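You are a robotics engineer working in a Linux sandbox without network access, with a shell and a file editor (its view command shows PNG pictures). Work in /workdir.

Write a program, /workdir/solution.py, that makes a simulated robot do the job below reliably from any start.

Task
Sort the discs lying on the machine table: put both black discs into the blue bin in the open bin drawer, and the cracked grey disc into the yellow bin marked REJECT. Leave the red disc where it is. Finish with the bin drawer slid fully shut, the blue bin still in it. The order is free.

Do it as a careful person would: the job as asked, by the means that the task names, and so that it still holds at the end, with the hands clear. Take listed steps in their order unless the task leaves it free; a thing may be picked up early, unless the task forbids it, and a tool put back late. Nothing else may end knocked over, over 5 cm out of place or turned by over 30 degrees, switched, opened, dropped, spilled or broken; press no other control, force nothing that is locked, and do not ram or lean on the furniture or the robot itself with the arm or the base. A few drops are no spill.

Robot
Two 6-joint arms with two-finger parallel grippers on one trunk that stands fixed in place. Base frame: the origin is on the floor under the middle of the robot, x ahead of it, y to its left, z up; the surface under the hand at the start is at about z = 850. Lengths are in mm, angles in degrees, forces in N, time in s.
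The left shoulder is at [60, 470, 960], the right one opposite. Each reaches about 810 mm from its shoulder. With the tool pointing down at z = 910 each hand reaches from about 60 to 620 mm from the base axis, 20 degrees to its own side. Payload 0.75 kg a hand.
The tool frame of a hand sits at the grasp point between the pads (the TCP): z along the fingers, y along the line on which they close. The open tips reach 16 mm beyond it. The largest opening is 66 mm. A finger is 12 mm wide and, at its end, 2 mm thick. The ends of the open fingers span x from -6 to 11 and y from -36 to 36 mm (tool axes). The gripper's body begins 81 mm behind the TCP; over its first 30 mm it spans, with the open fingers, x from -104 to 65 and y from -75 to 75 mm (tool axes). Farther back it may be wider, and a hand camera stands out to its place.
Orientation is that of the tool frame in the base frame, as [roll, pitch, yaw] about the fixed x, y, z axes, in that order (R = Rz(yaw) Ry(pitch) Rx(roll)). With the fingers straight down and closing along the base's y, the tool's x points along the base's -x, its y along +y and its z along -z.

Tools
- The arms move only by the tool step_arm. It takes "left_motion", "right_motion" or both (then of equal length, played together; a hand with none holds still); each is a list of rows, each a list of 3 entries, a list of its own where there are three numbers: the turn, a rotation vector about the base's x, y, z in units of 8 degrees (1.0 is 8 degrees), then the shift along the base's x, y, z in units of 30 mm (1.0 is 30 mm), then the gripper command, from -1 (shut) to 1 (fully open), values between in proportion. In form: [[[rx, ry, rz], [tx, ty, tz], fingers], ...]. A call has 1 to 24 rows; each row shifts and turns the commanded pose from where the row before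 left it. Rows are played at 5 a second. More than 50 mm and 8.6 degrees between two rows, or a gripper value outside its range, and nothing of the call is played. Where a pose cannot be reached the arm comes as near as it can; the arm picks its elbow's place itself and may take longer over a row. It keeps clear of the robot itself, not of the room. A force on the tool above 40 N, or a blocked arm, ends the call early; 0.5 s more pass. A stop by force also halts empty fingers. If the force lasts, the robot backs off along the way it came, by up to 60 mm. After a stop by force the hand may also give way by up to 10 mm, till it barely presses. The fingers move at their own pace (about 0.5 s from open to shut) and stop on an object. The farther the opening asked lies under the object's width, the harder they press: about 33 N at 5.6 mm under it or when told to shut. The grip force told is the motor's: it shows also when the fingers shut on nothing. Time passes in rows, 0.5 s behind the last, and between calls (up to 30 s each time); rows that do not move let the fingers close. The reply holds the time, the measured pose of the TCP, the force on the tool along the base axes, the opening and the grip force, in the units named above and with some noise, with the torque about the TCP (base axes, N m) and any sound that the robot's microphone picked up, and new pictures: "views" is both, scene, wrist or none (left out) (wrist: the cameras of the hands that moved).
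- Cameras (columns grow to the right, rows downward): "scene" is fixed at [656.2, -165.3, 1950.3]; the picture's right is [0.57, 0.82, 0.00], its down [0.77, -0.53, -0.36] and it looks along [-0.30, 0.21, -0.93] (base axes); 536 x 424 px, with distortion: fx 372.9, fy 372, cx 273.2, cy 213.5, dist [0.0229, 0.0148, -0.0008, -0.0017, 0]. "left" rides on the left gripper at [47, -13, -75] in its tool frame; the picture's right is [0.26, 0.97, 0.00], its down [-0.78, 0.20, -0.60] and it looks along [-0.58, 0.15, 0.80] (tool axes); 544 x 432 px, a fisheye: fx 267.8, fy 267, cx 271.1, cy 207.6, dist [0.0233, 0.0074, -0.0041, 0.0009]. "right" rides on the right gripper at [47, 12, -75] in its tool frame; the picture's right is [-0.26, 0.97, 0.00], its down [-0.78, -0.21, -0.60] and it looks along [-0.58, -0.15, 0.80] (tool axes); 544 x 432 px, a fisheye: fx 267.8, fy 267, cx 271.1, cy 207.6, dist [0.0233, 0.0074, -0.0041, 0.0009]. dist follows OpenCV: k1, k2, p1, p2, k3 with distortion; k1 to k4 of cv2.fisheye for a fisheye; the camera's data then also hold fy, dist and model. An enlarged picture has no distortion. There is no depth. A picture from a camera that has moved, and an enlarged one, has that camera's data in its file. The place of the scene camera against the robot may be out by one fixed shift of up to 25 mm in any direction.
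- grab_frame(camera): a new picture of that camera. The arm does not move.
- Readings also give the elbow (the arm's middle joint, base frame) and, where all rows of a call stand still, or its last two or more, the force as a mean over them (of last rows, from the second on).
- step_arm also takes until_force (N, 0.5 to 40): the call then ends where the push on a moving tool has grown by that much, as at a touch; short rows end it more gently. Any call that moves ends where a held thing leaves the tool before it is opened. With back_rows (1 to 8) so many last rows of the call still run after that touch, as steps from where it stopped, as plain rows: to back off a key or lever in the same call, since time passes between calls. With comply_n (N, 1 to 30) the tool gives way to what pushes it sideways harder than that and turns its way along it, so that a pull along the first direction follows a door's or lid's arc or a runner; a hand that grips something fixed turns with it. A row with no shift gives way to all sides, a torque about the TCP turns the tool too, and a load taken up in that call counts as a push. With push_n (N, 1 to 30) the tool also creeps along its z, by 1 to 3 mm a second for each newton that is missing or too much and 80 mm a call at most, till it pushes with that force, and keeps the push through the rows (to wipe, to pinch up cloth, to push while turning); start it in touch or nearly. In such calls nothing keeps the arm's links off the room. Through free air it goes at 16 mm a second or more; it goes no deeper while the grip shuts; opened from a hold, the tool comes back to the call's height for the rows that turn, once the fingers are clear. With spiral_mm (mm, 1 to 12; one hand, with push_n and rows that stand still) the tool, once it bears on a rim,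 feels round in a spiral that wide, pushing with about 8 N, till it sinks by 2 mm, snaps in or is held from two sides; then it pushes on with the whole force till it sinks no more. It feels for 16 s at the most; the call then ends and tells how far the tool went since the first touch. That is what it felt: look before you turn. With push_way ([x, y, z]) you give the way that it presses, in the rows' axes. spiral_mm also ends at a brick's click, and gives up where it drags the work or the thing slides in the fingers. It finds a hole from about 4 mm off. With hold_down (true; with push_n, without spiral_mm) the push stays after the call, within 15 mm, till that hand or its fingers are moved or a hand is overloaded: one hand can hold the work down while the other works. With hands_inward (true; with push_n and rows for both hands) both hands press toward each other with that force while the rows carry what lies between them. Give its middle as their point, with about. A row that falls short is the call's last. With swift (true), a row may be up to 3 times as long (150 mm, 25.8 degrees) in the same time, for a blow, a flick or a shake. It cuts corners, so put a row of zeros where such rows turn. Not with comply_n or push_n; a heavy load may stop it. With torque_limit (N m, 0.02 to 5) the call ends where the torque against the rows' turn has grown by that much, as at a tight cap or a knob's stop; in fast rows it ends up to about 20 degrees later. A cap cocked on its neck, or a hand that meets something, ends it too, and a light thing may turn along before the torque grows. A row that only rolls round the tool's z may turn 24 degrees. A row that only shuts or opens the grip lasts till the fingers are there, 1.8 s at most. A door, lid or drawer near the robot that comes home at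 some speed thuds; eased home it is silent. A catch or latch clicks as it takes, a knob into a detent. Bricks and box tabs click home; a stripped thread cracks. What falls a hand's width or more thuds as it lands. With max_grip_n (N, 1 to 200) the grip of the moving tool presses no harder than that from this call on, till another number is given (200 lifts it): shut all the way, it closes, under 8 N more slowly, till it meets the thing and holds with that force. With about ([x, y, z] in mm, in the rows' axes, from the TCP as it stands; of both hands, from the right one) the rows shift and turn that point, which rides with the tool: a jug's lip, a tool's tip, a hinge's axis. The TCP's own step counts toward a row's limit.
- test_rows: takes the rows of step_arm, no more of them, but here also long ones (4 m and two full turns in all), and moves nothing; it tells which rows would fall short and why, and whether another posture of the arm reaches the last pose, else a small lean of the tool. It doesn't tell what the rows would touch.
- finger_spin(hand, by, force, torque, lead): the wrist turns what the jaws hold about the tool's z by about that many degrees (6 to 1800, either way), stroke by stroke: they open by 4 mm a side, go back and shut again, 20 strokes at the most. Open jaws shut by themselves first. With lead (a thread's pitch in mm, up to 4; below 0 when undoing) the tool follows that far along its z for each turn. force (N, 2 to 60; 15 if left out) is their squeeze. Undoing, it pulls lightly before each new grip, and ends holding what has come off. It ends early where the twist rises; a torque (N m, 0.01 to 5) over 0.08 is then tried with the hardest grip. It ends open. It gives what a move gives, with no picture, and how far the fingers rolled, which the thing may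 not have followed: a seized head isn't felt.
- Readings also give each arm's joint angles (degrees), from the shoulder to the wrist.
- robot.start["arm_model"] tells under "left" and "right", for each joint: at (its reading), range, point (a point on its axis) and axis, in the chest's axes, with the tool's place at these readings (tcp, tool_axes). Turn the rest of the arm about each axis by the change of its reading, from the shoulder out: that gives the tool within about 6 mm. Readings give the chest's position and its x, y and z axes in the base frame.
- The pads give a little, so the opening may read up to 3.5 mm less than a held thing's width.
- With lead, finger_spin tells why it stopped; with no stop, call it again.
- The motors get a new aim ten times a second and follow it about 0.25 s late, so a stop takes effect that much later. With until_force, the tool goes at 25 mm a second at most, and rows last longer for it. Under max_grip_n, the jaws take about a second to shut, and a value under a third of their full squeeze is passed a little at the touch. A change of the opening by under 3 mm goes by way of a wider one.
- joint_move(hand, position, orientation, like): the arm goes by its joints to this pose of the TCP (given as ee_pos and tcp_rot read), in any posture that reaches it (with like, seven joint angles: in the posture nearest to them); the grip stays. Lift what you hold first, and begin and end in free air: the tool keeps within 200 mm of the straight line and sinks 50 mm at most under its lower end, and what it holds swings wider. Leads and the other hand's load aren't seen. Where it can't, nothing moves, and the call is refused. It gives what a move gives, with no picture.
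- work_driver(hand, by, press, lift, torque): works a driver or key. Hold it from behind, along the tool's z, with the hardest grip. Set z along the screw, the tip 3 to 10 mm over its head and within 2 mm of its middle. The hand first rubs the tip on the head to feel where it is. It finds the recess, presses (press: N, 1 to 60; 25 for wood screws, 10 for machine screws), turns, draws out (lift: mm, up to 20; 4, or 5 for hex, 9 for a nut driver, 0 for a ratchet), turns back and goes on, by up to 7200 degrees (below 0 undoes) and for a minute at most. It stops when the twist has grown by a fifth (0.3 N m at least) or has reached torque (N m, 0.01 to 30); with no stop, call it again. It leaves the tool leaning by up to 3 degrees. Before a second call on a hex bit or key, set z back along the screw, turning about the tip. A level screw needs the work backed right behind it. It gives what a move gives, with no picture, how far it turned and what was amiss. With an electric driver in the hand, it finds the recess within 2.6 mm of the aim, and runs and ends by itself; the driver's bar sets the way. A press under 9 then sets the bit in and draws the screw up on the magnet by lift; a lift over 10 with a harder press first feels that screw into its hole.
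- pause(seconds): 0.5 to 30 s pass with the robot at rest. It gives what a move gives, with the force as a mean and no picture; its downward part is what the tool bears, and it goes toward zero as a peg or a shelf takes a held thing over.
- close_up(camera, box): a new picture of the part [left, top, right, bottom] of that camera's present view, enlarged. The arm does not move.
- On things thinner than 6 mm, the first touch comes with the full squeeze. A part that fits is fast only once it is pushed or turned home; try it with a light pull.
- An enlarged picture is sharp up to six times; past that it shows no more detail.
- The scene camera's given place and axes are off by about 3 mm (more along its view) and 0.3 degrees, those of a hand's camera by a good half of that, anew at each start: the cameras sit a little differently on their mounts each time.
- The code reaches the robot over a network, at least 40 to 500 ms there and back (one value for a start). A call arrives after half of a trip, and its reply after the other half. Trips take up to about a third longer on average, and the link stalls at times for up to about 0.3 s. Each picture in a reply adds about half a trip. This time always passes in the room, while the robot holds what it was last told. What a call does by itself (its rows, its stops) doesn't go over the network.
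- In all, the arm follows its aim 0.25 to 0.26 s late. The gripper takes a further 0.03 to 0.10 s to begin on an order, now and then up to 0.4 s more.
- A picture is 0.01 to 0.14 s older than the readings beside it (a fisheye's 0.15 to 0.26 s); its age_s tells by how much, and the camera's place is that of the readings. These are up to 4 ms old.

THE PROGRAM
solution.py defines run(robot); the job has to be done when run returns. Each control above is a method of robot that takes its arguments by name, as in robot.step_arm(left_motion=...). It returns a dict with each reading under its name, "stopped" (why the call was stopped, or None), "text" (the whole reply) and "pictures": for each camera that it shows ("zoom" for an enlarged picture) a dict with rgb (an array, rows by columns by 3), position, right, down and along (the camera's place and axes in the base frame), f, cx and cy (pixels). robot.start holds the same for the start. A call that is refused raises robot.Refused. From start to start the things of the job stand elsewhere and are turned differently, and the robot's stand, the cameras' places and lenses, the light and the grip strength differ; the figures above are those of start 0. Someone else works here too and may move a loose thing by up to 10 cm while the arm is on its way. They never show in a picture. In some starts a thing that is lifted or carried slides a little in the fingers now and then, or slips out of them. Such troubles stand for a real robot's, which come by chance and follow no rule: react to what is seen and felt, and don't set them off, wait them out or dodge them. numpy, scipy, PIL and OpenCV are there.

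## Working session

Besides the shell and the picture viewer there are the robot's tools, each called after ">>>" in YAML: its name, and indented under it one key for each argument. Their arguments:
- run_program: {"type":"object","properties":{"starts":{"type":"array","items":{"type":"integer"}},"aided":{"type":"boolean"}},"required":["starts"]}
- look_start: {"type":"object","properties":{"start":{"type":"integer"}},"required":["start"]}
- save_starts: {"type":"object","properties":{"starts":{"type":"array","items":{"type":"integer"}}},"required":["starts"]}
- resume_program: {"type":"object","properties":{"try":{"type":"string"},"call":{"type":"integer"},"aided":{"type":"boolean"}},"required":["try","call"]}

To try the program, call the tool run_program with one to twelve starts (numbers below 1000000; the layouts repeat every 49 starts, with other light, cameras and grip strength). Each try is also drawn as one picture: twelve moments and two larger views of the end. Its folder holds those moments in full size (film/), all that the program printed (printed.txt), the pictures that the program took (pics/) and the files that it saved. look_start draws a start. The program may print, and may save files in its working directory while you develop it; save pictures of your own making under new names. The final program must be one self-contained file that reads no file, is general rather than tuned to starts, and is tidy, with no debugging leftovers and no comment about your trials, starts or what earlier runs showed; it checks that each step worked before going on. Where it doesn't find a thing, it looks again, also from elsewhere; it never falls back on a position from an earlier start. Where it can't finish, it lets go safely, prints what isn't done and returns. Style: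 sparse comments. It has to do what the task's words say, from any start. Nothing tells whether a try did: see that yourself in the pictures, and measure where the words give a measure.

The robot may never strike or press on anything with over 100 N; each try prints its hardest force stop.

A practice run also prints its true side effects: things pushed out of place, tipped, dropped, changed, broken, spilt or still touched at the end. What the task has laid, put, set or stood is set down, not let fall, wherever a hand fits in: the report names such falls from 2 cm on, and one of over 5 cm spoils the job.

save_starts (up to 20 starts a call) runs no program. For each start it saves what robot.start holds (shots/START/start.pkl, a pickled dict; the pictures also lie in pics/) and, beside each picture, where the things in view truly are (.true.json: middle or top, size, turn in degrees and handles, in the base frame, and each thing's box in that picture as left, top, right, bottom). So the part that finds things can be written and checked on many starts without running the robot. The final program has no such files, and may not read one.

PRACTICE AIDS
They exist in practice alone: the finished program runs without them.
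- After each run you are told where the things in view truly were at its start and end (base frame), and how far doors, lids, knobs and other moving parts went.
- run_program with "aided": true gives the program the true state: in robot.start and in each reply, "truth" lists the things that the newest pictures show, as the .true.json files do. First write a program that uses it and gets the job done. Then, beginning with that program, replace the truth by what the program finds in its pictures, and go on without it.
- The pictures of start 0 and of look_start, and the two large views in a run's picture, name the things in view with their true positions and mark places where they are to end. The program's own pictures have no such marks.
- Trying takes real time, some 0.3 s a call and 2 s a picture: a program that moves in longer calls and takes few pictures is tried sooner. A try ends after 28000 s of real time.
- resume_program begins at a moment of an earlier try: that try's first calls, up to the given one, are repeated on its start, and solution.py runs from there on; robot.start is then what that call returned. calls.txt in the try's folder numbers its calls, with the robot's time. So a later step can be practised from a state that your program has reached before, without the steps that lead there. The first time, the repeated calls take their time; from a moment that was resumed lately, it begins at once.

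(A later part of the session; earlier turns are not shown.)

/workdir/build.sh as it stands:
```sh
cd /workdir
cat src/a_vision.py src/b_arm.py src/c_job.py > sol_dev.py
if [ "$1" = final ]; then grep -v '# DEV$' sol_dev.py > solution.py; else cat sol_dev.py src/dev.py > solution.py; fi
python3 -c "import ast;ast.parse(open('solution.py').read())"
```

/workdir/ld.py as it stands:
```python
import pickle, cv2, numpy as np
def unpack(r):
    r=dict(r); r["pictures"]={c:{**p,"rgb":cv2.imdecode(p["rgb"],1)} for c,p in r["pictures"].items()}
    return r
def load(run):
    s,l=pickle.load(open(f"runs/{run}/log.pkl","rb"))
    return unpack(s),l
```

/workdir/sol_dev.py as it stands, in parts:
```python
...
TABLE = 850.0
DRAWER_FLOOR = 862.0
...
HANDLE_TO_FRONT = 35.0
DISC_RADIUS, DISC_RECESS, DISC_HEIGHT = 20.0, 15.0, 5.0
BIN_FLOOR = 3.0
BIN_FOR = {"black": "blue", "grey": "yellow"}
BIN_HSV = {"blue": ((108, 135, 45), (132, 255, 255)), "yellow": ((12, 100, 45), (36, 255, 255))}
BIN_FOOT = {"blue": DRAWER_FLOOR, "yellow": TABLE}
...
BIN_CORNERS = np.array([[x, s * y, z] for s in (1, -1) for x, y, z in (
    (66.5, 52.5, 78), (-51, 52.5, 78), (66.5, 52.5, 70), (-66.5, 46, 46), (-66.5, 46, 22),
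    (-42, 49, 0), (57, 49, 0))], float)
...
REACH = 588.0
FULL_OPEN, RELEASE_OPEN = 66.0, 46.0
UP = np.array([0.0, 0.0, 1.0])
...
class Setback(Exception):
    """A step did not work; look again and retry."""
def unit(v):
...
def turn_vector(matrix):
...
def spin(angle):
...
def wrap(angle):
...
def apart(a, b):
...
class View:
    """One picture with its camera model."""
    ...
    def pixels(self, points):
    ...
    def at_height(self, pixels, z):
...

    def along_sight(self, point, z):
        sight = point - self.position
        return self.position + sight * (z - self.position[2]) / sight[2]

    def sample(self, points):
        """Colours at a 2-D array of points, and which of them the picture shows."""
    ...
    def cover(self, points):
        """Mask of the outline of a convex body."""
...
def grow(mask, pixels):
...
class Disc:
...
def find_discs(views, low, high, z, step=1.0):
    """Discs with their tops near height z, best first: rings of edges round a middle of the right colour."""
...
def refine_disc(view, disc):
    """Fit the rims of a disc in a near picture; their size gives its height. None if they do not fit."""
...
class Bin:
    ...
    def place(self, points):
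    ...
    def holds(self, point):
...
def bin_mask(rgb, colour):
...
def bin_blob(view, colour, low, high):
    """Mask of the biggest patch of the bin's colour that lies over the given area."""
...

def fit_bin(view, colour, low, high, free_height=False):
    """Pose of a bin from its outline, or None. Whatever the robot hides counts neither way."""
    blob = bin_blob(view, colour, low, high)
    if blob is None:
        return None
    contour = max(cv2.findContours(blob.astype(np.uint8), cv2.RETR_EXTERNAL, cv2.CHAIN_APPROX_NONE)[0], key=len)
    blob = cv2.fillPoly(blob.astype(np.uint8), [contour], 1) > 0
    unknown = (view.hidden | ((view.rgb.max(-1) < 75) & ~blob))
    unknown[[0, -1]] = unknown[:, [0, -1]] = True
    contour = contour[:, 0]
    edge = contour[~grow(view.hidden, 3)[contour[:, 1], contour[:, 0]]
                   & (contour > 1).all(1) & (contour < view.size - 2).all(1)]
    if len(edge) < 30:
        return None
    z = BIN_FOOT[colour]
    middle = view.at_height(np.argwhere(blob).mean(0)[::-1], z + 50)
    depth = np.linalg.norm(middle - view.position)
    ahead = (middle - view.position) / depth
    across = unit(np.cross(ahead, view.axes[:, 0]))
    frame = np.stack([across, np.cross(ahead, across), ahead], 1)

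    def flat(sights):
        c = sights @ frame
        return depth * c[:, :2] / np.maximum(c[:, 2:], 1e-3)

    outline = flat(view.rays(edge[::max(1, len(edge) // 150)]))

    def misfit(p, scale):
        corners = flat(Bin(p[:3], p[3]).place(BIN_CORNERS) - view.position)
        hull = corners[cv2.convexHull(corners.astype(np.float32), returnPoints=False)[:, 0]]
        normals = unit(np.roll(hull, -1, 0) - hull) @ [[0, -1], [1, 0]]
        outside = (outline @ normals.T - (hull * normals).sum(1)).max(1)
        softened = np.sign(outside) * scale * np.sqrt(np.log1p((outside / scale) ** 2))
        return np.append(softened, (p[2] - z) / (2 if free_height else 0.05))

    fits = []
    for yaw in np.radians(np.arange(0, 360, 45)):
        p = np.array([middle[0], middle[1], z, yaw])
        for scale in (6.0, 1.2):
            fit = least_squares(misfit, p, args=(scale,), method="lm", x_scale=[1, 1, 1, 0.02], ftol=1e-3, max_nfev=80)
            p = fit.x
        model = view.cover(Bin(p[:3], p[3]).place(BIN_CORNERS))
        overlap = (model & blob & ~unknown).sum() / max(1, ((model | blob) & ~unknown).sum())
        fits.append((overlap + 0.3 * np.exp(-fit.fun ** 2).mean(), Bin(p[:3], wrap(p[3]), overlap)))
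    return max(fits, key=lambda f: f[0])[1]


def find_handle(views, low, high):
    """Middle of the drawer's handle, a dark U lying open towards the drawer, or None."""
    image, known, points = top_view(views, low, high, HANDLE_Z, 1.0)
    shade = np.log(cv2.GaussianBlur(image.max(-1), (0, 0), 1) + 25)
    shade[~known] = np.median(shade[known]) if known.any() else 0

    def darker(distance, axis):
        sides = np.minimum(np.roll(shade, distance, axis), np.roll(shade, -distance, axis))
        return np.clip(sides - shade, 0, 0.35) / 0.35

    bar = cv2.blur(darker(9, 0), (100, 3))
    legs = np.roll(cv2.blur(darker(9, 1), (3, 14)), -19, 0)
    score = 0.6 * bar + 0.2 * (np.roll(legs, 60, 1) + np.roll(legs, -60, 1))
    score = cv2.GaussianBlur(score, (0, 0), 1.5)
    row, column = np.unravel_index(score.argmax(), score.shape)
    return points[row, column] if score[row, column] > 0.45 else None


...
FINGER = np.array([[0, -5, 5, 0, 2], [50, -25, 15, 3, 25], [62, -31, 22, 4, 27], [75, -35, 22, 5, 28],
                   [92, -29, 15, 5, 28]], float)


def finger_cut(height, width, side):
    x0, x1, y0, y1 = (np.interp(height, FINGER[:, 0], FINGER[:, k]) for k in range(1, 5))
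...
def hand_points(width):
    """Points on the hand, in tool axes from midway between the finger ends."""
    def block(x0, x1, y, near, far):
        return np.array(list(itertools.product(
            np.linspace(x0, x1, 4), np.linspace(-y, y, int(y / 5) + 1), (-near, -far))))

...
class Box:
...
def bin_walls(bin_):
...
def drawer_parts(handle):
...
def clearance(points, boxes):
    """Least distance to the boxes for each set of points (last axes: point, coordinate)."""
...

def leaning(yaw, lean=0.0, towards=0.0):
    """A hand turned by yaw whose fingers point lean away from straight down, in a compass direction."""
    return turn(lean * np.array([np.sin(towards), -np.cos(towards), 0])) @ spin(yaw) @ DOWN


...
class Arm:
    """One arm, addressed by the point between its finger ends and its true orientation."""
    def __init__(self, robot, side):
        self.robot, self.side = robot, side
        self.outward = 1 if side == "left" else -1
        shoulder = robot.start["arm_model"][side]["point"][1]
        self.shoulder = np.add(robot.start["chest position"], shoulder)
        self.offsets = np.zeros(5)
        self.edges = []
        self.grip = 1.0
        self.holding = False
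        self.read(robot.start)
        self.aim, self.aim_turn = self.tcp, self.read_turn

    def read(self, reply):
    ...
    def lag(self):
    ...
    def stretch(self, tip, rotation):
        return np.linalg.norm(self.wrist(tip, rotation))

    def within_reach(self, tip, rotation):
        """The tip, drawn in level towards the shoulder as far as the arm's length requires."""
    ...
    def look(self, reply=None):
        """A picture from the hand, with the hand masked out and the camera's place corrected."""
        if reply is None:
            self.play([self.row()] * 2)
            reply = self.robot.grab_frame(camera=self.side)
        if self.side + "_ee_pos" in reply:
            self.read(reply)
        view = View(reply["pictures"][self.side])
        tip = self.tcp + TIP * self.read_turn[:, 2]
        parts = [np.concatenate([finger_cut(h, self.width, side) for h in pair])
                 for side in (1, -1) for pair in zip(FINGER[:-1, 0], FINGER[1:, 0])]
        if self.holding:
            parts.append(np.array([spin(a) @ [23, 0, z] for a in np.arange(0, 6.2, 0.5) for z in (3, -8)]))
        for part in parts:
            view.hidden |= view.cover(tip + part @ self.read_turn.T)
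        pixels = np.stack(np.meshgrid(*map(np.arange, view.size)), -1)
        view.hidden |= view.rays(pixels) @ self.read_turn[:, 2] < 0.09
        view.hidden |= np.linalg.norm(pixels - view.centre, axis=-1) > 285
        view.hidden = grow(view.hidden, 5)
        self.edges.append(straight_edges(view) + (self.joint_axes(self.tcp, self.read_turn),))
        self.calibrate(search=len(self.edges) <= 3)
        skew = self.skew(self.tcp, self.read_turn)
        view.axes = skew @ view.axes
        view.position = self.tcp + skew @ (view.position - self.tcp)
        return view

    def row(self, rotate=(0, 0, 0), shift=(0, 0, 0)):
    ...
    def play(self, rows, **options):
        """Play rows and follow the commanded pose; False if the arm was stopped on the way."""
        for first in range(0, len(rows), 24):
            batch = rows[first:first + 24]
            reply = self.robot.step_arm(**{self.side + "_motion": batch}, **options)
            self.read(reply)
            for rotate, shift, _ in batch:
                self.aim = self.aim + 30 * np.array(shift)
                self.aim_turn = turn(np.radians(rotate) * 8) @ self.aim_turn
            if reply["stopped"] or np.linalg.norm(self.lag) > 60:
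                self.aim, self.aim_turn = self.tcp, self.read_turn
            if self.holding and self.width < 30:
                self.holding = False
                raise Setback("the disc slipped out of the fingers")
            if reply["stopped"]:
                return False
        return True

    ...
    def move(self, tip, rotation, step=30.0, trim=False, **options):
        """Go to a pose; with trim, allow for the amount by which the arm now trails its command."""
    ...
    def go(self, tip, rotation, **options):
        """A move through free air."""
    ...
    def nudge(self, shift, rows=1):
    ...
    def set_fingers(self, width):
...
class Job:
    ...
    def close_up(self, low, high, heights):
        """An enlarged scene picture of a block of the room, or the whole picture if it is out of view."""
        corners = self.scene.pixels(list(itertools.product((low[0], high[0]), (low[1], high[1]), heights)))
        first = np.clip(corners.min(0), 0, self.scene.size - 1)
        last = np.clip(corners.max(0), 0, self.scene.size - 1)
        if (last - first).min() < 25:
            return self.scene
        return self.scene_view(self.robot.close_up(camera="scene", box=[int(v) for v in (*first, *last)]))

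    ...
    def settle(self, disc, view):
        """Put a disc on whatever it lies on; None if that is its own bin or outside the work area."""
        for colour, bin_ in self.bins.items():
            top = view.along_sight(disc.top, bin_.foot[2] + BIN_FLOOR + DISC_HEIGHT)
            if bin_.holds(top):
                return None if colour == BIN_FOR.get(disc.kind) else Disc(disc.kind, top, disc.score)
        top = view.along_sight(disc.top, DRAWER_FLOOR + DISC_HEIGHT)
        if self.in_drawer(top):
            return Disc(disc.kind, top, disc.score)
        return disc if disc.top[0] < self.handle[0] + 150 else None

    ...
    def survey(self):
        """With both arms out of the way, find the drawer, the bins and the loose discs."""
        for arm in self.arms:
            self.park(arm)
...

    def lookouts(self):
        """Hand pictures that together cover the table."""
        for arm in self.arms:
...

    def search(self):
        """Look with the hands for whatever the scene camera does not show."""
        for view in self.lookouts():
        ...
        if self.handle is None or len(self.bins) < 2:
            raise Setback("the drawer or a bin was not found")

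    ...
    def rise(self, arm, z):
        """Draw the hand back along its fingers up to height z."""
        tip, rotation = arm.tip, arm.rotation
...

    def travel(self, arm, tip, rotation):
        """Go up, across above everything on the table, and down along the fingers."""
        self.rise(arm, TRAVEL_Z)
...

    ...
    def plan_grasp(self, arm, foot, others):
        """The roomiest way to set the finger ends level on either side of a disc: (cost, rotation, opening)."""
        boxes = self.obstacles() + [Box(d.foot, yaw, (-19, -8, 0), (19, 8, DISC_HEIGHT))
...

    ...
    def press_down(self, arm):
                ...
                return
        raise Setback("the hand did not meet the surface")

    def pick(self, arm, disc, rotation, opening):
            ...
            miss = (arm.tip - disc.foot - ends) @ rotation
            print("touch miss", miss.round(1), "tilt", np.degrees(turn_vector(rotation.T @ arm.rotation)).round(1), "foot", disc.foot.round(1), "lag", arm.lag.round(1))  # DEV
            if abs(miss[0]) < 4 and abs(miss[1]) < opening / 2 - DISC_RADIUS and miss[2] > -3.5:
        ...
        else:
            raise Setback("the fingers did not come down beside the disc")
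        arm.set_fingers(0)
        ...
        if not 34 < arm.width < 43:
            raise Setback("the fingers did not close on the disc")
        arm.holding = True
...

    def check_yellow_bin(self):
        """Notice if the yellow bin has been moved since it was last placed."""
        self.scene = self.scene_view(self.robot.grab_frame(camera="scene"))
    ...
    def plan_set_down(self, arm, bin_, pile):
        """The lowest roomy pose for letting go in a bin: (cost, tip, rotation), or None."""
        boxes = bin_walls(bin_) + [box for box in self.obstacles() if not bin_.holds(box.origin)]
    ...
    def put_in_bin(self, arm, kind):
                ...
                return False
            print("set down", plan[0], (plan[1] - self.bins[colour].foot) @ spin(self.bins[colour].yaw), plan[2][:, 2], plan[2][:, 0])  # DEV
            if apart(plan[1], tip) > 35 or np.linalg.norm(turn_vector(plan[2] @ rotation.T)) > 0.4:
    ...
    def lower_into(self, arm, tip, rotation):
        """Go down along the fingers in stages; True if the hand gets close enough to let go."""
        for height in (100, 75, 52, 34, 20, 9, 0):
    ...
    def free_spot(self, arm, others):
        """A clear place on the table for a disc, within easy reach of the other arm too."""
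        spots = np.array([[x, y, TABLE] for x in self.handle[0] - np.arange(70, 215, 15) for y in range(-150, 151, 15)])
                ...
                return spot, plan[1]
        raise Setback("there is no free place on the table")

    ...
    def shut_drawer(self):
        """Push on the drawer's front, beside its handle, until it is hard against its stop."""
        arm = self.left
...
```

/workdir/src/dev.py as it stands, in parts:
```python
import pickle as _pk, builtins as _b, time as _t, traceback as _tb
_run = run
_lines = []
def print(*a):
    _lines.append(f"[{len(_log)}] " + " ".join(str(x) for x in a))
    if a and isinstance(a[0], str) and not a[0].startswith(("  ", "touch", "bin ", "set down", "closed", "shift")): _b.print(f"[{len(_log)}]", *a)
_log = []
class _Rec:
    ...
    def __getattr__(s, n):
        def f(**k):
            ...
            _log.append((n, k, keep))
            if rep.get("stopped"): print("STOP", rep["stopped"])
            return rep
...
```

```bash
cd /workdir && python3 - <<'EOF'
import re
p='src/a_vision.py'; s=open(p).read()
s=s.replace('''    def along_sight(self, point, z):''','''    def facing(self, point):
        """Axes of a pinhole camera in this place that looks straight at a point."""
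        ahead = unit(point - self.position)
        across = unit(np.cross(ahead, self.axes[:, 0]))
        return np.stack([across, np.cross(ahead, across), ahead], 1)

    def along_sight(self, point, z):''')
s=s.replace('''    ahead = (middle - view.position) / depth
    across = unit(np.cross(ahead, view.axes[:, 0]))
    frame = np.stack([across, np.cross(ahead, across), ahead], 1)
''','''    frame = view.facing(middle)
''')
s=s.replace("def fit_bin(view, colour, low, high, free_height=False):","def fit_bin(view, colour, low, high):")
s=s.replace('''        corners = flat(Bin(p[:3], p[3]).place(BIN_CORNERS) - view.position)''','''        corners = flat(pose(p).place(BIN_CORNERS) - view.position)''')
s=s.replace('''        softened = np.sign(outside) * scale * np.sqrt(np.log1p((outside / scale) ** 2))
        return np.append(softened, (p[2] - z) / (2 if free_height else 0.05))
''','''        return np.sign(outside) * scale * np.sqrt(np.log1p((outside / scale) ** 2))
''')
s=s.replace('''    def misfit(p, scale):
''','''    def pose(p, match=0.0):
        return Bin(np.array([p[0], p[1], z]), wrap(p[2]), match)

    def misfit(p, scale):
''')
s=s.replace("p = np.array([middle[0], middle[1], z, yaw])","p = np.array([middle[0], middle[1], yaw])")
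s=s.replace("x_scale=[1, 1, 1, 0.02]","x_scale=[1, 1, 0.02]")
s=s.replace("model = view.cover(Bin(p[:3], p[3]).place(BIN_CORNERS))","model = view.cover(pose(p).place(BIN_CORNERS))")
s=s.replace("Bin(p[:3], wrap(p[3]), overlap)))","pose(p, overlap)))")
s=s.replace('''def find_handle(views''','''def tint(rgb, colour):
    red, green, blue = np.moveaxis(rgb.astype(np.float32), -1, 0)
    return blue - np.maximum(red, green) if colour == "blue" else np.minimum(red, green) - blue


def trace_bin(view, colour, guess):
    """Refine a bin's pose in a near picture by the sharp step in colour at its outline, which reflections lack."""
    corners = guess.place(BIN_CORNERS)
    inside = view.cover(corners) & ~view.hidden & bin_mask(view.rgb, colour)
    if inside.sum() < 1000:
        return Bin(guess.foot, guess.yaw)
    strength = tint(view.rgb, colour)
    strength = np.clip(strength / np.median(strength[inside]), 0, 1)
    sights = (corners - view.position) @ view.facing(corners.mean(0))
    hull = BIN_CORNERS[cv2.convexHull((sights[:, :2] / sights[:, 2:]).astype(np.float32), returnPoints=False)[:, 0]]
    outline = np.concatenate([np.linspace(a, b, int(np.linalg.norm(b - a) / 3) + 1, endpoint=False)
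                              for a, b in zip(hull, np.roll(hull, -1, 0))])
    uv = view.pixels(guess.place(outline))
    normals = unit(np.roll(uv, -1, 0) - uv) @ [[0, -1], [1, 0]]
    normals *= np.sign(((uv - uv.mean(0)) * normals).sum())

    def steps(feet, yaw, width):
        smooth = cv2.GaussianBlur(strength, (0, 0), 0.6 * width)
        at = view.pixels(feet[:, None] + outline @ spin(yaw).T).astype(np.float32)
        inner, outer = (cv2.remap(smooth, (at + d * normals).astype(np.float32), None, cv2.INTER_LINEAR)
                        for d in (-width, width))
        shown = cv2.remap((~view.hidden).astype(np.uint8), at, None, cv2.INTER_NEAREST) > 0
        return np.clip(inner - outer, 0, 0.7) * shown, shown

    foot, yaw = guess.foot, guess.yaw
    for spacing, reach, width in ((3.0, 8, 3.5), (0.75, 4, 1.5)):
        feet = foot + spacing * np.array(list(itertools.product(*[range(-reach, reach + 1)] * 2, range(-3, 4))))
        yaws = yaw + spacing * np.radians(0.7) * np.arange(-3, 4)
        scores = np.array([steps(feet, angle, width)[0].mean(1) for angle in yaws])
        scores *= 1 - ((feet[:, 2] - BIN_FOOT[colour]) / 30) ** 2
        best_yaw, best_foot = np.unravel_index(scores.argmax(), scores.shape)
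        foot, yaw = feet[best_foot], yaws[best_yaw]
    step, shown = (a[0] for a in steps(foot[None], yaw, 3.0))
    found = normals[step > 0.25]
    pinned = np.linalg.eigvalsh(found.T @ found)[0] > 6
    return Bin(foot, yaw, len(found) / shown.sum() if pinned else 0.0)


def floor_covered(view, colour, bin_):
    """Area of the bin's floor, in square mm, on which something of another colour is seen."""
    x, y = np.mgrid[-42:54, -38:39]
    rgb, shown = view.sample(bin_.place(np.stack([x, y, np.full(x.shape, BIN_FLOOR + DISC_HEIGHT)], -1)))
    strength = tint(rgb, colour)[shown]
    return (strength < 0.35 * np.percentile(strength, 85)).sum() if shown.any() else 0


def find_handle(views''')
open(p,'w').write(s)

p='src/b_arm.py'; s=open(p).read()
s=s.replace('''            np.linspace(x0, x1, 4), np.linspace''','''            np.linspace(x0, x1, int((x1 - x0) / 10) + 1), np.linspace''')
s=s.replace('''def leaning(yaw''','''def relief(boxes, bin_, margin):
    """Heights of the boxes, widened by margin, above a bin's foot: a 1 mm grid in the bin's axes."""
    x, y = np.mgrid[-RELIEF_SPAN:RELIEF_SPAN + 1, -RELIEF_SPAN:RELIEF_SPAN + 1]
    heights = np.full(x.shape, BIN_FLOOR, np.float32)
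    for box in sorted(boxes, key=lambda b: b.origin[2] + b.high[2]):
        (x0, y0, _), (x1, y1, top) = box.low, box.high
        corners = box.origin + np.array([[x0, y0, top], [x0, y1, top], [x1, y1, top], [x1, y0, top]]) @ spin(box.yaw).T
        corners = (corners - bin_.foot) @ spin(bin_.yaw)
        cv2.fillConvexPoly(heights, np.round(corners[:, 1::-1] + RELIEF_SPAN).astype(np.int32), corners[0, 2] + margin / 2)
    return cv2.dilate(heights, cv2.getStructuringElement(cv2.MORPH_ELLIPSE, (2 * margin + 1,) * 2))


def leaning(yaw''')
s=s.replace('''    x, y = np.mgrid[-RELIEF_SPAN:RELIEF_SPAN + 1, -RELIEF_SPAN:RELIEF_SPAN + 1]
    heights = np.full(x.shape, BIN_FLOOR, np.float32)
''','''    heights = np.full((2 * RELIEF_SPAN + 1,) * 2, BIN_FLOOR, np.float32)
''')
s=s.replace('''                   [92, -29, 15, 5, 28]], float)
''','''                   [92, -29, 15, 5, 28]], float)
HELD_DISC = np.array([spin(a) @ [DISC_RADIUS, 0, z] for a in np.radians(range(0, 360, 30)) for z in (0, -DISC_HEIGHT)])
RELIEF_SPAN = 260
''')
s=s.replace('''            parts.append(np.array([spin(a) @ [23, 0, z] for a in np.arange(0, 6.2, 0.5) for z in (3, -8)]))''',
'''            parts.append(HELD_DISC * [1.15, 1.15, 2.2] + [0, 0, 3])''')
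s=s.replace('''            if reply["stopped"] or np.linalg.norm(self.lag) > 60:''','''            stopped = reply["stopped"] or any("out of reach" in name for name in reply)
            if stopped or np.linalg.norm(self.lag) > 60:''')
s=s.replace('''            if reply["stopped"]:
                return False''','''            if stopped:
                return False''')
s=s.replace('''        self.holding = False
        self.grip = 2 * width / FULL_OPEN - 1
        self.play([self.row()] * 2)''','''        self.holding = False
        self.grip = 2 * width / FULL_OPEN - 1
        if not self.play([self.row()] * 2):
            self.play([self.row()] * 2)''')
open(p,'w').write(s)
EOF
cat > src/c_job.py <<'EOF'


# ---------------------------------------------------------------- the job

WORK_LOW, WORK_HIGH = np.array([170.0, -660.0]), np.array([800.0, 680.0])
TRAVEL_Z = 985.0
DRAWER_TRAVEL = 170.0


class Job:
    def __init__(self, robot):
        self.robot = robot
        self.left, self.right = Arm(robot, "left"), Arm(robot, "right")
        self.arms = (self.left, self.right)
        self.scene_shift = np.zeros(3)
        self.scene = None
        self.bins = {}
        self.handle = None
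        self.open_handle = None
        self.discs = []
        self.to_sort = {"black": 2, "grey": 1}
        self.failed_grasps = []
        self.pushes = 0

    # ---- looking

    def scene_view(self, reply):
        view = View(next(iter(reply["pictures"].values())))
        view.position = view.position + self.scene_shift
        return view

    def grab_scene(self):
        self.scene = self.scene_view(self.robot.grab_frame(camera="scene"))

    def close_up(self, low, high, heights):
        """An enlarged scene picture of a block of the room, or the whole picture if it is out of view."""
        corners = self.scene.pixels(list(itertools.product((low[0], high[0]), (low[1], high[1]), heights)))
        first = np.clip(corners.min(0), 0, self.scene.size - 1)
        last = np.clip(corners.max(0), 0, self.scene.size - 1)
        if (last - first).min() < 25:
            return self.scene
        return self.scene_view(self.robot.close_up(camera="scene", box=[int(v) for v in (*first, *last)]))

    def see_bin(self, colour):
        """A bin's pose from the scene camera, or None if it is not clearly seen."""
        blob = bin_blob(self.scene, colour, WORK_LOW, WORK_HIGH + 200)
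        if blob is None:
            return None
        middle = self.scene.at_height(np.argwhere(blob).mean(0)[::-1], TABLE + 50)
        view = self.close_up(middle - 115, middle + 115, (TABLE, TABLE + 90))
        found = fit_bin(view, colour, middle[:2] - 80, middle[:2] + 80)
        return found if found and found.match > 0.75 else None

    def in_drawer(self, point):
        x, y = point[:2] - self.handle[:2]
        return HANDLE_TO_FRONT < x < 235 and abs(y) < 205

    def settle(self, disc, view):
        """Put a disc on whatever it lies on; None if that is its own bin or outside the work area."""
        for colour, bin_ in self.bins.items():
            top = view.along_sight(disc.top, bin_.foot[2] + BIN_FLOOR + DISC_HEIGHT)
            if bin_.holds(top):
                return None if colour == BIN_FOR.get(disc.kind) else Disc(disc.kind, top, disc.score)
        top = view.along_sight(disc.top, DRAWER_FLOOR + DISC_HEIGHT)
        if self.in_drawer(top):
            return Disc(disc.kind, top, disc.score)
        return disc if disc.top[0] < self.handle[0] + 150 else None

    def loose_discs(self, views, low=WORK_LOW, high=WORK_HIGH):
        found = (self.settle(d, views[0]) for d in find_discs(views, low, high, TABLE + DISC_HEIGHT))
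        return [d for d in found if d is not None and d.score > 0.55]

    def survey(self):
        """With both arms out of the way, find the drawer, the bins and the loose discs."""
        for arm in self.arms:
            self.park(arm)
        self.grab_scene()
        cuts = np.linspace(-560, 560, 4)
        views = [self.close_up((220, y0 - 25), (660, y1 + 25), (TABLE,)) for y0, y1 in zip(cuts, cuts[1:])]
        views.append(self.scene)
        self.handle = find_handle(views, (350, -300), (850, 600))
        self.bins = {colour: found for colour in BIN_HSV if (found := self.see_bin(colour))}
        self.discs = []
        if self.handle is None or len(self.bins) < 2:
            self.search()
        self.discs = self.loose_discs(views)
        print("  survey", self.handle, self.bins, self.discs)  # DEV

    def lookouts(self):
        """Hand pictures that together cover the table."""
        for arm in self.arms:
            for x, y in ((300, 480), (420, 330), (520, 280), (380, 150), (280, 20)):
                self.travel(arm, np.array([x, arm.outward * y, 1040.0]), leaning(0.0, 0.25, -0.5 * arm.outward))
                yield arm.look()
            self.park(arm)

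    def search(self):
        """Look with the hands for whatever the scene camera does not show."""
        views = list(self.lookouts())
        for view in views:
            if self.handle is None:
                self.handle = find_handle([view], view.position - 300, view.position + 300)
        for colour in set(BIN_HSV) - set(self.bins):
            found = [fit_bin(view, colour, WORK_LOW, WORK_HIGH + 200) for view in views]
            found = [trace_bin(view, colour, bin_) for view, bin_ in zip(views, found) if bin_]
            if any(bin_.match > 0.6 for bin_ in found):
                self.bins[colour] = max(found, key=lambda bin_: bin_.match)
        if self.handle is None or len(self.bins) < 2:
            raise Setback("the drawer or a bin was not found")
        for view in views:
            self.discs += [d for d in self.loose_discs([view], view.position - 260, view.position + 260)
                           if all(apart(d.top, e.top) > 30 for e in self.discs)]

    def calibrate(self):
        """Learn each hand's lean, and the scene camera's shift from discs that the hands see too."""
        seen = []
        for arm in self.arms:
            if not arm.edges:
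                arm.look(self.robot.start)
            for x, y, yaw in ((330, 230, -0.3), (400, 330, 0.3)):
                self.travel(arm, np.array([x, arm.outward * y, 1070.0]), leaning(arm.outward * yaw, 0.15, 0.0))
                seen.append(arm.look())
            self.park(arm)
        self.survey()
        pairs = [(far.top, near.top) for view in seen
                 for near in self.loose_discs([view], view.position - 280, view.position + 280)
                 for far in self.discs if far.kind == near.kind and apart(far.top, near.top) < 45]
        if pairs:
            far, near = np.array(pairs).transpose(1, 0, 2)
            slant = (far - self.scene.position)[:, :2] / (self.scene.position[2] - TABLE)
            self.scene_shift = least_squares(
                lambda s: np.append((far - near)[:, :2] + s[:2] + s[2] * slant, s[2] / 4),
                np.append(np.median(near - far, 0)[:2], 0), loss="soft_l1", f_scale=4).x
        print("shift", len(pairs), self.scene_shift, [np.degrees(a.offsets).round(1) for a in self.arms])  # DEV
        return True

    # ---- moving about

    def obstacles(self, discs=()):
        boxes = drawer_parts(self.handle) + [wall for bin_ in self.bins.values() for wall in bin_walls(bin_)]
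        return boxes + [Box(d.foot, yaw, (-19, -8, 0), (19, 8, DISC_HEIGHT))
                        for d in discs for yaw in np.radians([0, 45, 90, 135])]

    def rise(self, arm, z=TRAVEL_Z):
        """Draw the hand back along its fingers up to height z."""
        tip, rotation = arm.tip, arm.rotation
        if tip[2] < z - 20:
            arm.go(arm.within_reach(tip + rotation[:, 2] * (z - tip[2]) / min(rotation[2, 2], -0.8), rotation),
                   rotation, step=20)

    def travel(self, arm, tip, rotation):
        """Go up, across above everything on the table, and down along the fingers."""
        self.rise(arm)
        above = tip + rotation[:, 2] * max(0, TRAVEL_Z - tip[2]) / min(rotation[2, 2], -0.8)
        arm.go(arm.within_reach(above, rotation), rotation)
        if tip[2] < TRAVEL_Z:
            arm.go(arm.within_reach(tip, rotation), rotation, step=20)

    def park(self, arm):
        bearing = arm.outward * np.radians(60)
        tip = arm.shoulder + spin(bearing) @ [250, 0, 130]
        if np.linalg.norm(arm.tip - tip) > 40:
            self.travel(arm, tip, leaning(bearing))

    # ---- picking

    def failures_at(self, point):
        return [rotation for place, rotation in self.failed_grasps if apart(place, point) < 25]

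    def plan_grasp(self, arm, foot, others):
        """The roomiest way to set the finger ends level on either side of a disc: (cost, rotation, opening)."""
        bearing = arm.bearing(foot)
        options = []
        for twist, lean in itertools.product(np.radians(range(-150, 151, 15)), (0, 7, 14, 20, -10, 30, 40)):
            yaw = bearing + twist
            rotation = leaning(yaw, np.radians(lean), yaw)
            if max(arm.stretch(foot + h * UP, rotation) for h in (0, 30)) < REACH:
                awkward = 0.3 * abs(lean) + 0.8 * max(0, lean - 20) + 1.2 * abs(wrap(yaw - bearing / 2))
                tried = sum(np.linalg.norm(turn_vector(rotation @ r.T)) < 0.5 for r in self.failures_at(foot))
                options.append((awkward + 12 * tried, rotation))
        if not options or apart(foot, arm.shoulder) < 170:
            return None
        rotations = np.array([rotation for _, rotation in options])
        plans = []
        for opening, price in ((64.0, 0.0), (52.0, 4.0)):
            room = clearance(foot + hand_points(opening) @ rotations.transpose(0, 2, 1), self.obstacles(others))
            plans += [(awkward + price + 2 * max(0, 16 - gap), rotation, opening)
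                      for (awkward, rotation), gap in zip(options, room) if gap > 1]
        return min(plans, key=lambda plan: plan[0], default=None)

    def spot_disc(self, arm, disc, radius):
        view = arm.look()
        found = [d for d in find_discs([view], disc.top - radius - 30, disc.top + radius + 30, disc.top[2])
                 if d.kind == disc.kind and apart(d.top, disc.top) < radius]
        for candidate in sorted(found, key=lambda d: apart(d.top, disc.top)):
            refined = refine_disc(view, candidate)
            if refined and abs(refined.top[2] - disc.top[2]) < 18:
                return refined
        raise Setback("the %s disc is not seen where it was" % disc.kind)

    def press_down(self, arm, surface):
        """Lower the hand in small steps until it rests lightly on a surface near the given height."""
        stalled = 0
        for _ in range(16):
            z = arm.tip[2]
            if not arm.nudge([0, 0, -2.5]):
                return
            stalled = stalled + 1 if z - arm.tip[2] < 0.7 else 0
            if stalled >= (3 if arm.tip[2] < surface + 7 else 7):
                arm.nudge([0, 0, 4.0])
                return
        raise Setback("the hand did not meet the surface")

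    def check_yellow_bin(self):
        """Notice if the yellow bin has been moved since it was last placed."""
        self.grab_scene()
        blob = bin_blob(self.scene, "yellow", WORK_LOW, WORK_HIGH)
        expected = grow(self.scene.cover(self.bins["yellow"].place(BIN_CORNERS)), 4)
        if blob is not None and (blob & ~expected).sum() > 0.08 * expected.sum():
            raise Setback("the yellow bin has been moved")

    def pick(self, arm, disc, rotation, opening):
        # A leaning finger meets the table with one corner; that corner should be beside the disc's middle.
        lean, along = rotation[2, 0], rotation[:, 2]
        ends = 5 * abs(lean) * UP + np.clip(12 * lean, -2.5, 2.5) * rotation[:, 0]
        arm.grip = 2 * opening / FULL_OPEN - 1
        self.travel(arm, disc.foot + ends - 95 * along, rotation)
        self.check_yellow_bin()
        disc = self.spot_disc(arm, disc, 25)
        for _ in range(3):
            arm.go(disc.foot + ends - 50 * along, rotation, step=15, trim=True)
            arm.go(disc.foot + ends - 26 * along, rotation, step=10, trim=True)
            disc = self.spot_disc(arm, disc, 20)
            arm.go(disc.foot + ends - 13 * along, rotation, step=5, trim=True)
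            arm.move(disc.foot + ends + 4 * UP, rotation, step=3, trim=True)
            self.press_down(arm, disc.foot[2] + ends[2])
            disc = self.spot_disc(arm, disc, 20)
            miss = (arm.tip - disc.foot - ends) @ rotation
            print("touch miss", miss.round(1), "tilt", np.degrees(turn_vector(rotation.T @ arm.rotation)).round(1), "foot", disc.foot.round(1), "lag", arm.lag.round(1))  # DEV
            if abs(miss[0]) < 4.5 and abs(miss[1]) < opening / 2 - DISC_RADIUS and miss[2] > -7:
                break
            arm.go(arm.within_reach(disc.foot + ends - 110 * along, rotation), rotation, step=15)
        else:
            raise Setback("the fingers did not come down beside the disc")
        arm.set_fingers(0)
        print("closed", arm.width)  # DEV
        if not 34 < arm.width < 43:
            raise Setback("the fingers did not close on the disc")
        arm.holding = True
        arm.nudge(-30 * along, rows=4)

    # ---- placing

    def plan_set_down(self, arm, bin_, pile):
        """The lowest roomy pose for letting go in a bin: (cost, tip, rotation), or None."""
        boxes = bin_walls(bin_) + [box for box in self.obstacles() if not bin_.holds(box.origin)]
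        grounds = [(np.maximum(relief(boxes, bin_, margin), BIN_FLOOR + pile + 1), price)
                   for margin, price in ((11, 0), (8, 2), (5, 7), (3, 14))]
        points = np.concatenate([hand_points(RELEASE_OPEN), HELD_DISC])
        spots = np.array(list(itertools.product(range(-24, 31, 3), range(-12, 13, 6))))
        bearing = arm.bearing(bin_.foot)
        plans = []
        for yaw, lean, side in itertools.product(range(0, 360, 30), range(0, 41, 5), (-25, 0, 25)):
            rotation = leaning(bin_.yaw + np.radians(yaw), np.radians(lean), bearing + np.radians(side))
            twist = abs(arm.twist(bin_.foot, rotation)[0])
            if (side and not lean) or twist > np.radians(150) or arm.stretch(bin_.foot, rotation) > REACH + 30:
                continue
            local = points @ rotation.T @ spin(bin_.yaw)
            cells = spots[:, None] + np.round(local[:, :2]).astype(int) + RELIEF_SPAN
            for ground, price in grounds:
                heights = (ground[cells[..., 0], cells[..., 1]] - local[:, 2]).max(1)
                tips = bin_.place(np.column_stack([spots, heights]))
                near = np.maximum(*(arm.stretch(tips - d * rotation[:, 2], rotation) for d in (0, 50))) < REACH
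                cost = 0.6 * heights + price + 0.15 * lean + twist + 0.05 * np.abs(spots).sum(1)
                cost[~near | (heights > 65)] = np.inf
                plans.append((cost.min(), tips[cost.argmin()], rotation))
        return min((plan for plan in plans if np.isfinite(plan[0])), key=lambda plan: plan[0], default=None)

    def spot_bin(self, arm, colour):
        """Place a bin from the hand above it; False if it had to be found anew, and only roughly."""
        view, known = arm.look(), self.bins[colour]
        found = max((trace_bin(view, colour, Bin(known.foot, known.yaw + flip)) for flip in (0, np.pi)),
                    key=lambda bin_: bin_.match + 0.1 * np.cos(bin_.yaw - known.yaw))
        print("bin", colour, found, "was", known)  # DEV
        if found.match > 0.7:
            self.bins[colour] = found
            return True
        self.grab_scene()
        self.bins[colour] = (self.see_bin(colour)
                             or fit_bin(view, colour, known.foot[:2] - 170, known.foot[:2] + 170) or known)
        return False

    def lower_into(self, arm, tip, rotation):
        """Go down along the fingers in stages; True if the hand gets close enough to let go."""
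        for height in (100, 75, 52, 34, 20, 9, 0):
            goal = arm.within_reach(tip - height * rotation[:, 2], rotation)
            free = arm.move(goal, rotation, step=10 if height > 50 else 5, trim=True)
            print("  lower", height, ((arm.tip - goal) @ rotation).round(1), np.degrees(turn_vector(rotation.T @ arm.rotation)).round(1), arm.lag.round(1))  # DEV
            if not free or (height < 50 and (goal - arm.tip) @ rotation[:, 2] > 7):
                break
        return arm.tip[2] - tip[2] < 12 and apart(arm.tip, tip) < 15

    def put_in_bin(self, arm, kind):
        """Set the held disc down in its bin; False if it is still held."""
        colour = BIN_FOR[kind]
        pile = DISC_HEIGHT if kind == "black" and self.to_sort[kind] < 2 else 0.0
        plan = self.plan_set_down(arm, self.bins[colour], pile)
        for _ in range(5):
            if plan is None:
                break
            _, hover, hover_rotation = plan
            self.travel(arm, hover - 130 * hover_rotation[:, 2], hover_rotation)
            sure = self.spot_bin(arm, colour)
            plan = self.plan_set_down(arm, self.bins[colour], pile)
            if not sure or plan is None:
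                continue
            _, tip, rotation = plan
            print("set down", plan[0], (plan[1] - self.bins[colour].foot) @ spin(self.bins[colour].yaw), plan[2][:, 2], plan[2][:, 0])  # DEV
            if apart(hover, tip) > 35 or np.linalg.norm(turn_vector(rotation @ hover_rotation.T)) > 0.4:
                self.travel(arm, tip - 130 * rotation[:, 2], rotation)
            if not self.lower_into(arm, tip, rotation):
                continue
            arm.set_fingers(RELEASE_OPEN)
            arm.move(tip - 50 * rotation[:, 2], rotation, step=8)
            self.rise(arm, TRAVEL_Z + 15)
            covered = floor_covered(arm.look(), colour, self.bins[colour])
            print("  covered", covered)  # DEV
            if covered < 300:
                raise Setback("the %s disc is not seen in the %s bin" % (kind, colour))
            self.to_sort[kind] -= 1
            return True
        return False

    def free_spot(self, arm, others):
        """A clear place on the table for a disc, within easy reach of the other arm too."""
        spots = np.array([[x, y, TABLE] for x in self.handle[0] - np.arange(70, 215, 15) for y in range(-150, 151, 15)])
        room = clearance(spots[:, None] + 30 * UP * np.array([[0], [1]]), self.obstacles(others))
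        cost = [max(apart(s, a.shoulder) for a in self.arms) + 4 * max(0, 85 - r) for s, r in zip(spots, room)]
        for spot in spots[np.argsort(cost)[:30]]:
            plan = self.plan_grasp(arm, spot, others)
            if plan:
                return spot, plan[1]
        raise Setback("there is no free place on the table")

    def put_on_table(self, arm, others):
        spot, rotation = self.free_spot(arm, others)
        self.travel(arm, spot - 70 * rotation[:, 2], rotation)
        for height in (40, 22, 9):
            arm.move(spot + height * UP, rotation, step=6, trim=True)
        self.press_down(arm, TABLE + 5)
        arm.set_fingers(56)
        self.rise(arm)

    # ---- sorting

    def wanted(self):
        return [disc for kind, count in self.to_sort.items()
                for disc in [d for d in self.discs if d.kind == kind and len(self.failures_at(d.top)) < 5][:count]]

    def sort_next(self):
        """Take one disc to its bin, or to where the other arm can take it over; True once all are sorted."""
        self.survey()
        if not self.wanted():
            self.search()
        choices = []
        for arm in self.arms:
            set_down = {kind: self.plan_set_down(arm, self.bins[BIN_FOR[kind]], 0.0)
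                        for kind in {d.kind for d in self.wanted()}}
            for disc in self.wanted():
                others = [d for d in self.discs if d is not disc]
                grasp = self.plan_grasp(arm, disc.foot, others)
                if grasp:
                    direct = set_down[disc.kind]
                    cost = grasp[0] + (min(direct[0], 45) if direct else 50) + 10 * len(self.failures_at(disc.top))
                    choices.append((cost, arm, disc, others, grasp, direct))
        print("  choices", [(round(c[0]), c[1].side, c[2].kind, c[2].top[:2], round(c[4][0]), c[4][1][:, 2], c[4][2], c[5] is not None) for c in choices])  # DEV
        if not choices:
            raise Setback("no disc to be sorted is in sight and within reach")
        _, arm, disc, others, (_, rotation, opening), direct = min(choices, key=lambda choice: choice[0])
        print("take", arm.side, disc.kind, disc.top[:2], "direct" if direct else "relay")  # DEV
        self.failed_grasps.append((disc.top, rotation))
        self.pick(arm, disc, rotation, opening)
        self.failed_grasps.pop()
        self.discs = others
        if not (direct and self.put_in_bin(arm, disc.kind)):
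            self.put_on_table(arm, others)
        return not any(self.to_sort.values())

    # ---- the drawer

    def push_drawer(self, arm):
        """Push on the drawer's front, beside its handle, until it is hard against its stop."""
        def pose(tip):
            lean = np.interp(apart(tip, arm.shoulder), [500, 760], np.radians([22, 52]))
            return tip, leaning(arm.bearing(tip), lean, arm.bearing(tip))

        x, y, z = self.handle + [HANDLE_TO_FRONT - 4, 115, 2]
        home = self.open_handle[0] + HANDLE_TO_FRONT - 4 + DRAWER_TRAVEL
        arm.grip = -1.0
        self.travel(arm, *pose(np.array([x - 65, y, z + 25])))
        arm.go(*pose(np.array([x - 40, y, z])), step=10, trim=True)
        stalled = 0
        while arm.tip[0] < home + 40:
            before = arm.tip[0]
            step = np.clip(home - 20 - before, 3.0, 24.0)
            free = arm.move(*pose(np.array([before + step, y, z])), step=8, trim=True)
            print("  push", (arm.tip - [home, y, z]).round(1), arm.lag.round(1), free)  # DEV
            stalled = stalled + step if arm.tip[0] - before < 0.3 * step else 0
            if not free or stalled >= 9 + 3 * self.pushes:
                break
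        self.pushes += 1
        arm.move(*pose(arm.tip + [-45, 0, 15]), step=10)
        self.rise(arm)

    def shut_drawer(self):
        """Push the drawer home; True once it is seen to stand there."""
        self.survey()
        if self.open_handle is None:
            self.open_handle = self.handle
        print("drawer moved", self.handle - self.open_handle)  # DEV
        if self.handle[0] - self.open_handle[0] > DRAWER_TRAVEL - 4:
            return True
        self.push_drawer(self.left)
        return False

    # ---- keeping on

    def recover(self):
        """Set down whatever is still held and bring the hands up."""
        for arm in self.arms:
            try:
                if arm.holding:
                    self.put_on_table(arm, self.discs)
                if arm.tip[2] < TABLE + 25 and arm.width < 44:
                    arm.set_fingers(RELEASE_OPEN + 4)
                self.rise(arm)
            except (Setback, self.robot.Refused) as setback:
                print("While backing off: %s" % setback)

    def persist(self, step, tries):
        for _ in range(tries):
            try:
                if step():
                    return True
            except (Setback, self.robot.Refused) as setback:
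                print("Looking again: %s" % setback)
                self.recover()
        return False


def run(robot):
    job = Job(robot)
    job.persist(job.calibrate, 3)
    job.persist(job.sort_next, 18)
    shut = job.persist(job.shut_drawer, 5)
    undone = ["%d %s disc(s) not in the %s bin" % (count, kind, BIN_FOR[kind])
              for kind, count in job.to_sort.items() if count]
    if not shut:
        undone.append("the drawer is not seen fully shut")
    elif not job.in_drawer(job.bins["blue"].foot):
        undone.append("the blue bin is not in the drawer")
    print("Not done: " + "; ".join(undone) if undone else "Done: the discs are sorted and the drawer is shut.")
EOF
sed -i 's/        return np.linalg.norm(self.wrist(tip, rotation))/        return np.linalg.norm(self.wrist(tip, rotation), axis=-1)/' src/b_arm.py
python3 - <<'EOF'
p='/workdir/src/dev.py'; s=open(p).read()
s=s.replace('''_run = run
''','''_run = run
Bin.__repr__ = lambda b: f"Bin({b.foot.round(1)} {np.degrees(b.yaw):.1f} m{b.match:.2f})"
Disc.__repr__ = lambda d: f"{d.kind}({d.top.round(0)} {d.score:.2f})"
''')
s=s.replace('''            if rep.get("stopped"): print("STOP", rep["stopped"])''','''            if rep.get("stopped"): print("STOP", rep["stopped"][:150])
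            for q in rep:
                if "out of reach" in q: print("SHORT", str(rep[q])[:150])''')
s=s.replace('"closed", "shift"','"closed", "shift", "take"')
open(p,'w').write(s)
EOF
bash build.sh; cat > t4.py <<'EOF'
from ld import *
import sol_dev as S, time
np.set_printoptions(precision=1,suppress=True)
s,l=load("006_start0")
class R: start=s
arm=S.Arm(R,"left"); arm.look(s)
last=None; out=[]
for i,(n,k,r) in enumerate(l[:320]):
    if n=="step_arm": last=r
    if n=="grab_frame" and k["camera"]=="left":
        arm.read(last); arm.holding=35<arm.width<42
        if arm.tip[0]>560 or len(arm.edges)<6:
            v=arm.look(unpack(r))
        if arm.tip[0]>560:
            t=time.time(); rs=[]
            for fl in (0,np.pi):
                b=S.trace_bin(v,"blue",S.Bin(np.array([663+np.random.uniform(-15,15),337+np.random.uniform(-15,15),862]),fl+np.random.uniform(-.05,.05)))
                rs.append(f"{b.foot} {np.degrees(b.yaw):.1f} m{b.match:.2f}")
            print(i,rs,round(time.time()-t,2))
            if i>130: break
job=S.Job(R); job.handle=np.array([500,200,886.])
for hx,hy,rev in [(500,200,0),(550,150,0),(550,250,0),(550,200,0),(550,150,1),(500,150,1),(550,250,1),(500,250,0)]:
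  for pile in (0,5):
    job.handle=np.array([hx,hy,886.]); b=S.Bin(np.array([hx+163-9*rev,hy+137-9*rev,862.]),np.pi*rev); job.bins={"blue":b}
    t=time.time(); p=job.plan_set_down(job.left,b,pile)
    print(hx,hy,rev,pile,None if p is None else (round(p[0],1),(p[1]-b.foot)@S.spin(b.yaw),round(np.degrees(np.arccos(-p[2][2,2]))),p[2][:,2]*10,p[2][:,1]*10),round(time.time()-t,2))
EOF
python3 t4.py
```

```text
46 ['[661.9 336.9 863.5] -0.8 m0.87', '[664.2 336.6 858.2] 180.4 m0.71'] 1.31
51 ['[662.6 336.4 863.5] 0.4 m0.80', '[663.9 336.1 862. ] 180.3 m0.66'] 1.35
56 ['[662.4 336.6 863.5] -0.5 m0.82', '[664.4 336.4 861.2] 181.7 m0.62'] 1.42
61 ['[662.3 336.8 863.5] -0.6 m0.80', '[664.5 335.8 861.2] 180.7 m0.67'] 1.31
66 ['[662.1 336.7 863.5] -0.2 m0.80', '[664.7 336.5 862.8] 180.8 m0.70'] 1.31
109 ['[662.2 336.4 863.5] -0.3 m0.79', '[664.5 336.  862. ] 180.6 m0.73'] 1.31
114 ['[662.  336.4 863.5] -0.4 m0.81', '[665.1 336.2 862. ] 180.9 m0.68'] 1.28
119 ['[660.9 336.9 864.2] -0.4 m0.77', '[664.8 336.3 862. ] 180.5 m0.67'] 1.29
124 ['[662.5 336.3 863.5] -0.3 m0.82', '[665.2 336.4 862.8] 180.5 m0.67'] 1.36
129 ['[662.  336.  862.8] -0.7 m0.80', '[665.1 336.1 862.8] 180.8 m0.65'] 1.25
173 ['[662.2 336.7 863.5] -0.5 m0.88', '[664.6 337.  865.8] 180.3 m0.73'] 1.16
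500 200 0 0 (np.float64(12.4), array([ 9. ,  0. , 10.6]), 15, array([ 2.5, -0.6, -9.7]), array([9.7, 0.1, 2.5])) 0.68
500 200 0 5 (np.float64(14.1), array([ 6.,  0., 17.]), 15, array([ 2.5, -0.6, -9.7]), array([9.7, 0.1, 2.5])) 0.75
550 150 0 0 (np.float64(27.3), array([21. ,  0. , 29.6]), 35, array([ 5.5, -1.5, -8.2]), array([8.3, 0.5, 5.5])) 0.43
550 150 0 5 (np.float64(27.3), array([21. ,  0. , 29.6]), 35, array([ 5.5, -1.5, -8.2]), array([8.3, 0.5, 5.5])) 0.42
550 250 0 0 (np.float64(21.5), array([24. ,  0. , 23.9]), 30, array([ 5. , -0.6, -8.7]), array([8.7, 0.2, 5. ])) 0.47
550 250 0 5 (np.float64(21.5), array([24. ,  0. , 23.9]), 30, array([ 5. , -0.6, -8.7]), array([8.7, 0.2, 5. ])) 0.49
550 200 0 0 (np.float64(22.7), array([18. ,  0. , 23.2]), 30, array([ 4.9, -1. , -8.7]), array([8.7, 0.3, 4.9])) 0.44
550 200 0 5 (np.float64(22.7), array([18. ,  0. , 23.2]), 30, array([ 4.9, -1. , -8.7]), array([8.7, 0.3, 4.9])) 0.47
550 150 1 0 (np.float64(45.2), array([-21. ,   6. ,  61.8]), 40, array([ 4.8, -4.3, -7.7]), array([8.1, 5.5, 2. ])) 0.45
550 150 1 5 (np.float64(45.2), array([-21. ,   6. ,  61.8]), 40, array([ 4.8, -4.3, -7.7]), array([8.1, 5.5, 2. ])) 0.45
500 150 1 0 (np.float64(21.0), array([-24. ,  -0. ,  22.6]), 20, array([ 3.3, -1.1, -9.4]), array([9.5, 0.2, 3.3])) 0.63
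500 150 1 5 (np.float64(21.0), array([-24. ,  -0. ,  22.6]), 20, array([ 3.3, -1.1, -9.4]), array([9.5, 0.2, 3.3])) 0.69
550 250 1 0 (np.float64(41.3), array([-24. ,  -6. ,  53.9]), 30, array([ 4.9, -0.7, -8.7]), array([7.6, 5.1, 3.9])) 0.55
550 250 1 5 (np.float64(41.3), array([-24. ,  -6. ,  53.9]), 30, array([ 4.9, -0.7, -8.7]), array([7.6, 5.1, 3.9])) 0.59
500 250 0 0 (np.float64(12.5), array([ 9. ,  0. , 10.6]), 15, array([ 2.6, -0.4, -9.7]), array([9.7, 0. , 2.6])) 0.84
500 250 0 5 (np.float64(14.4), array([ 6. ,  6. , 16.9]), 15, array([ 2.6, -0.4, -9.7]), array([9.7, 0. , 2.6])) 0.68
```

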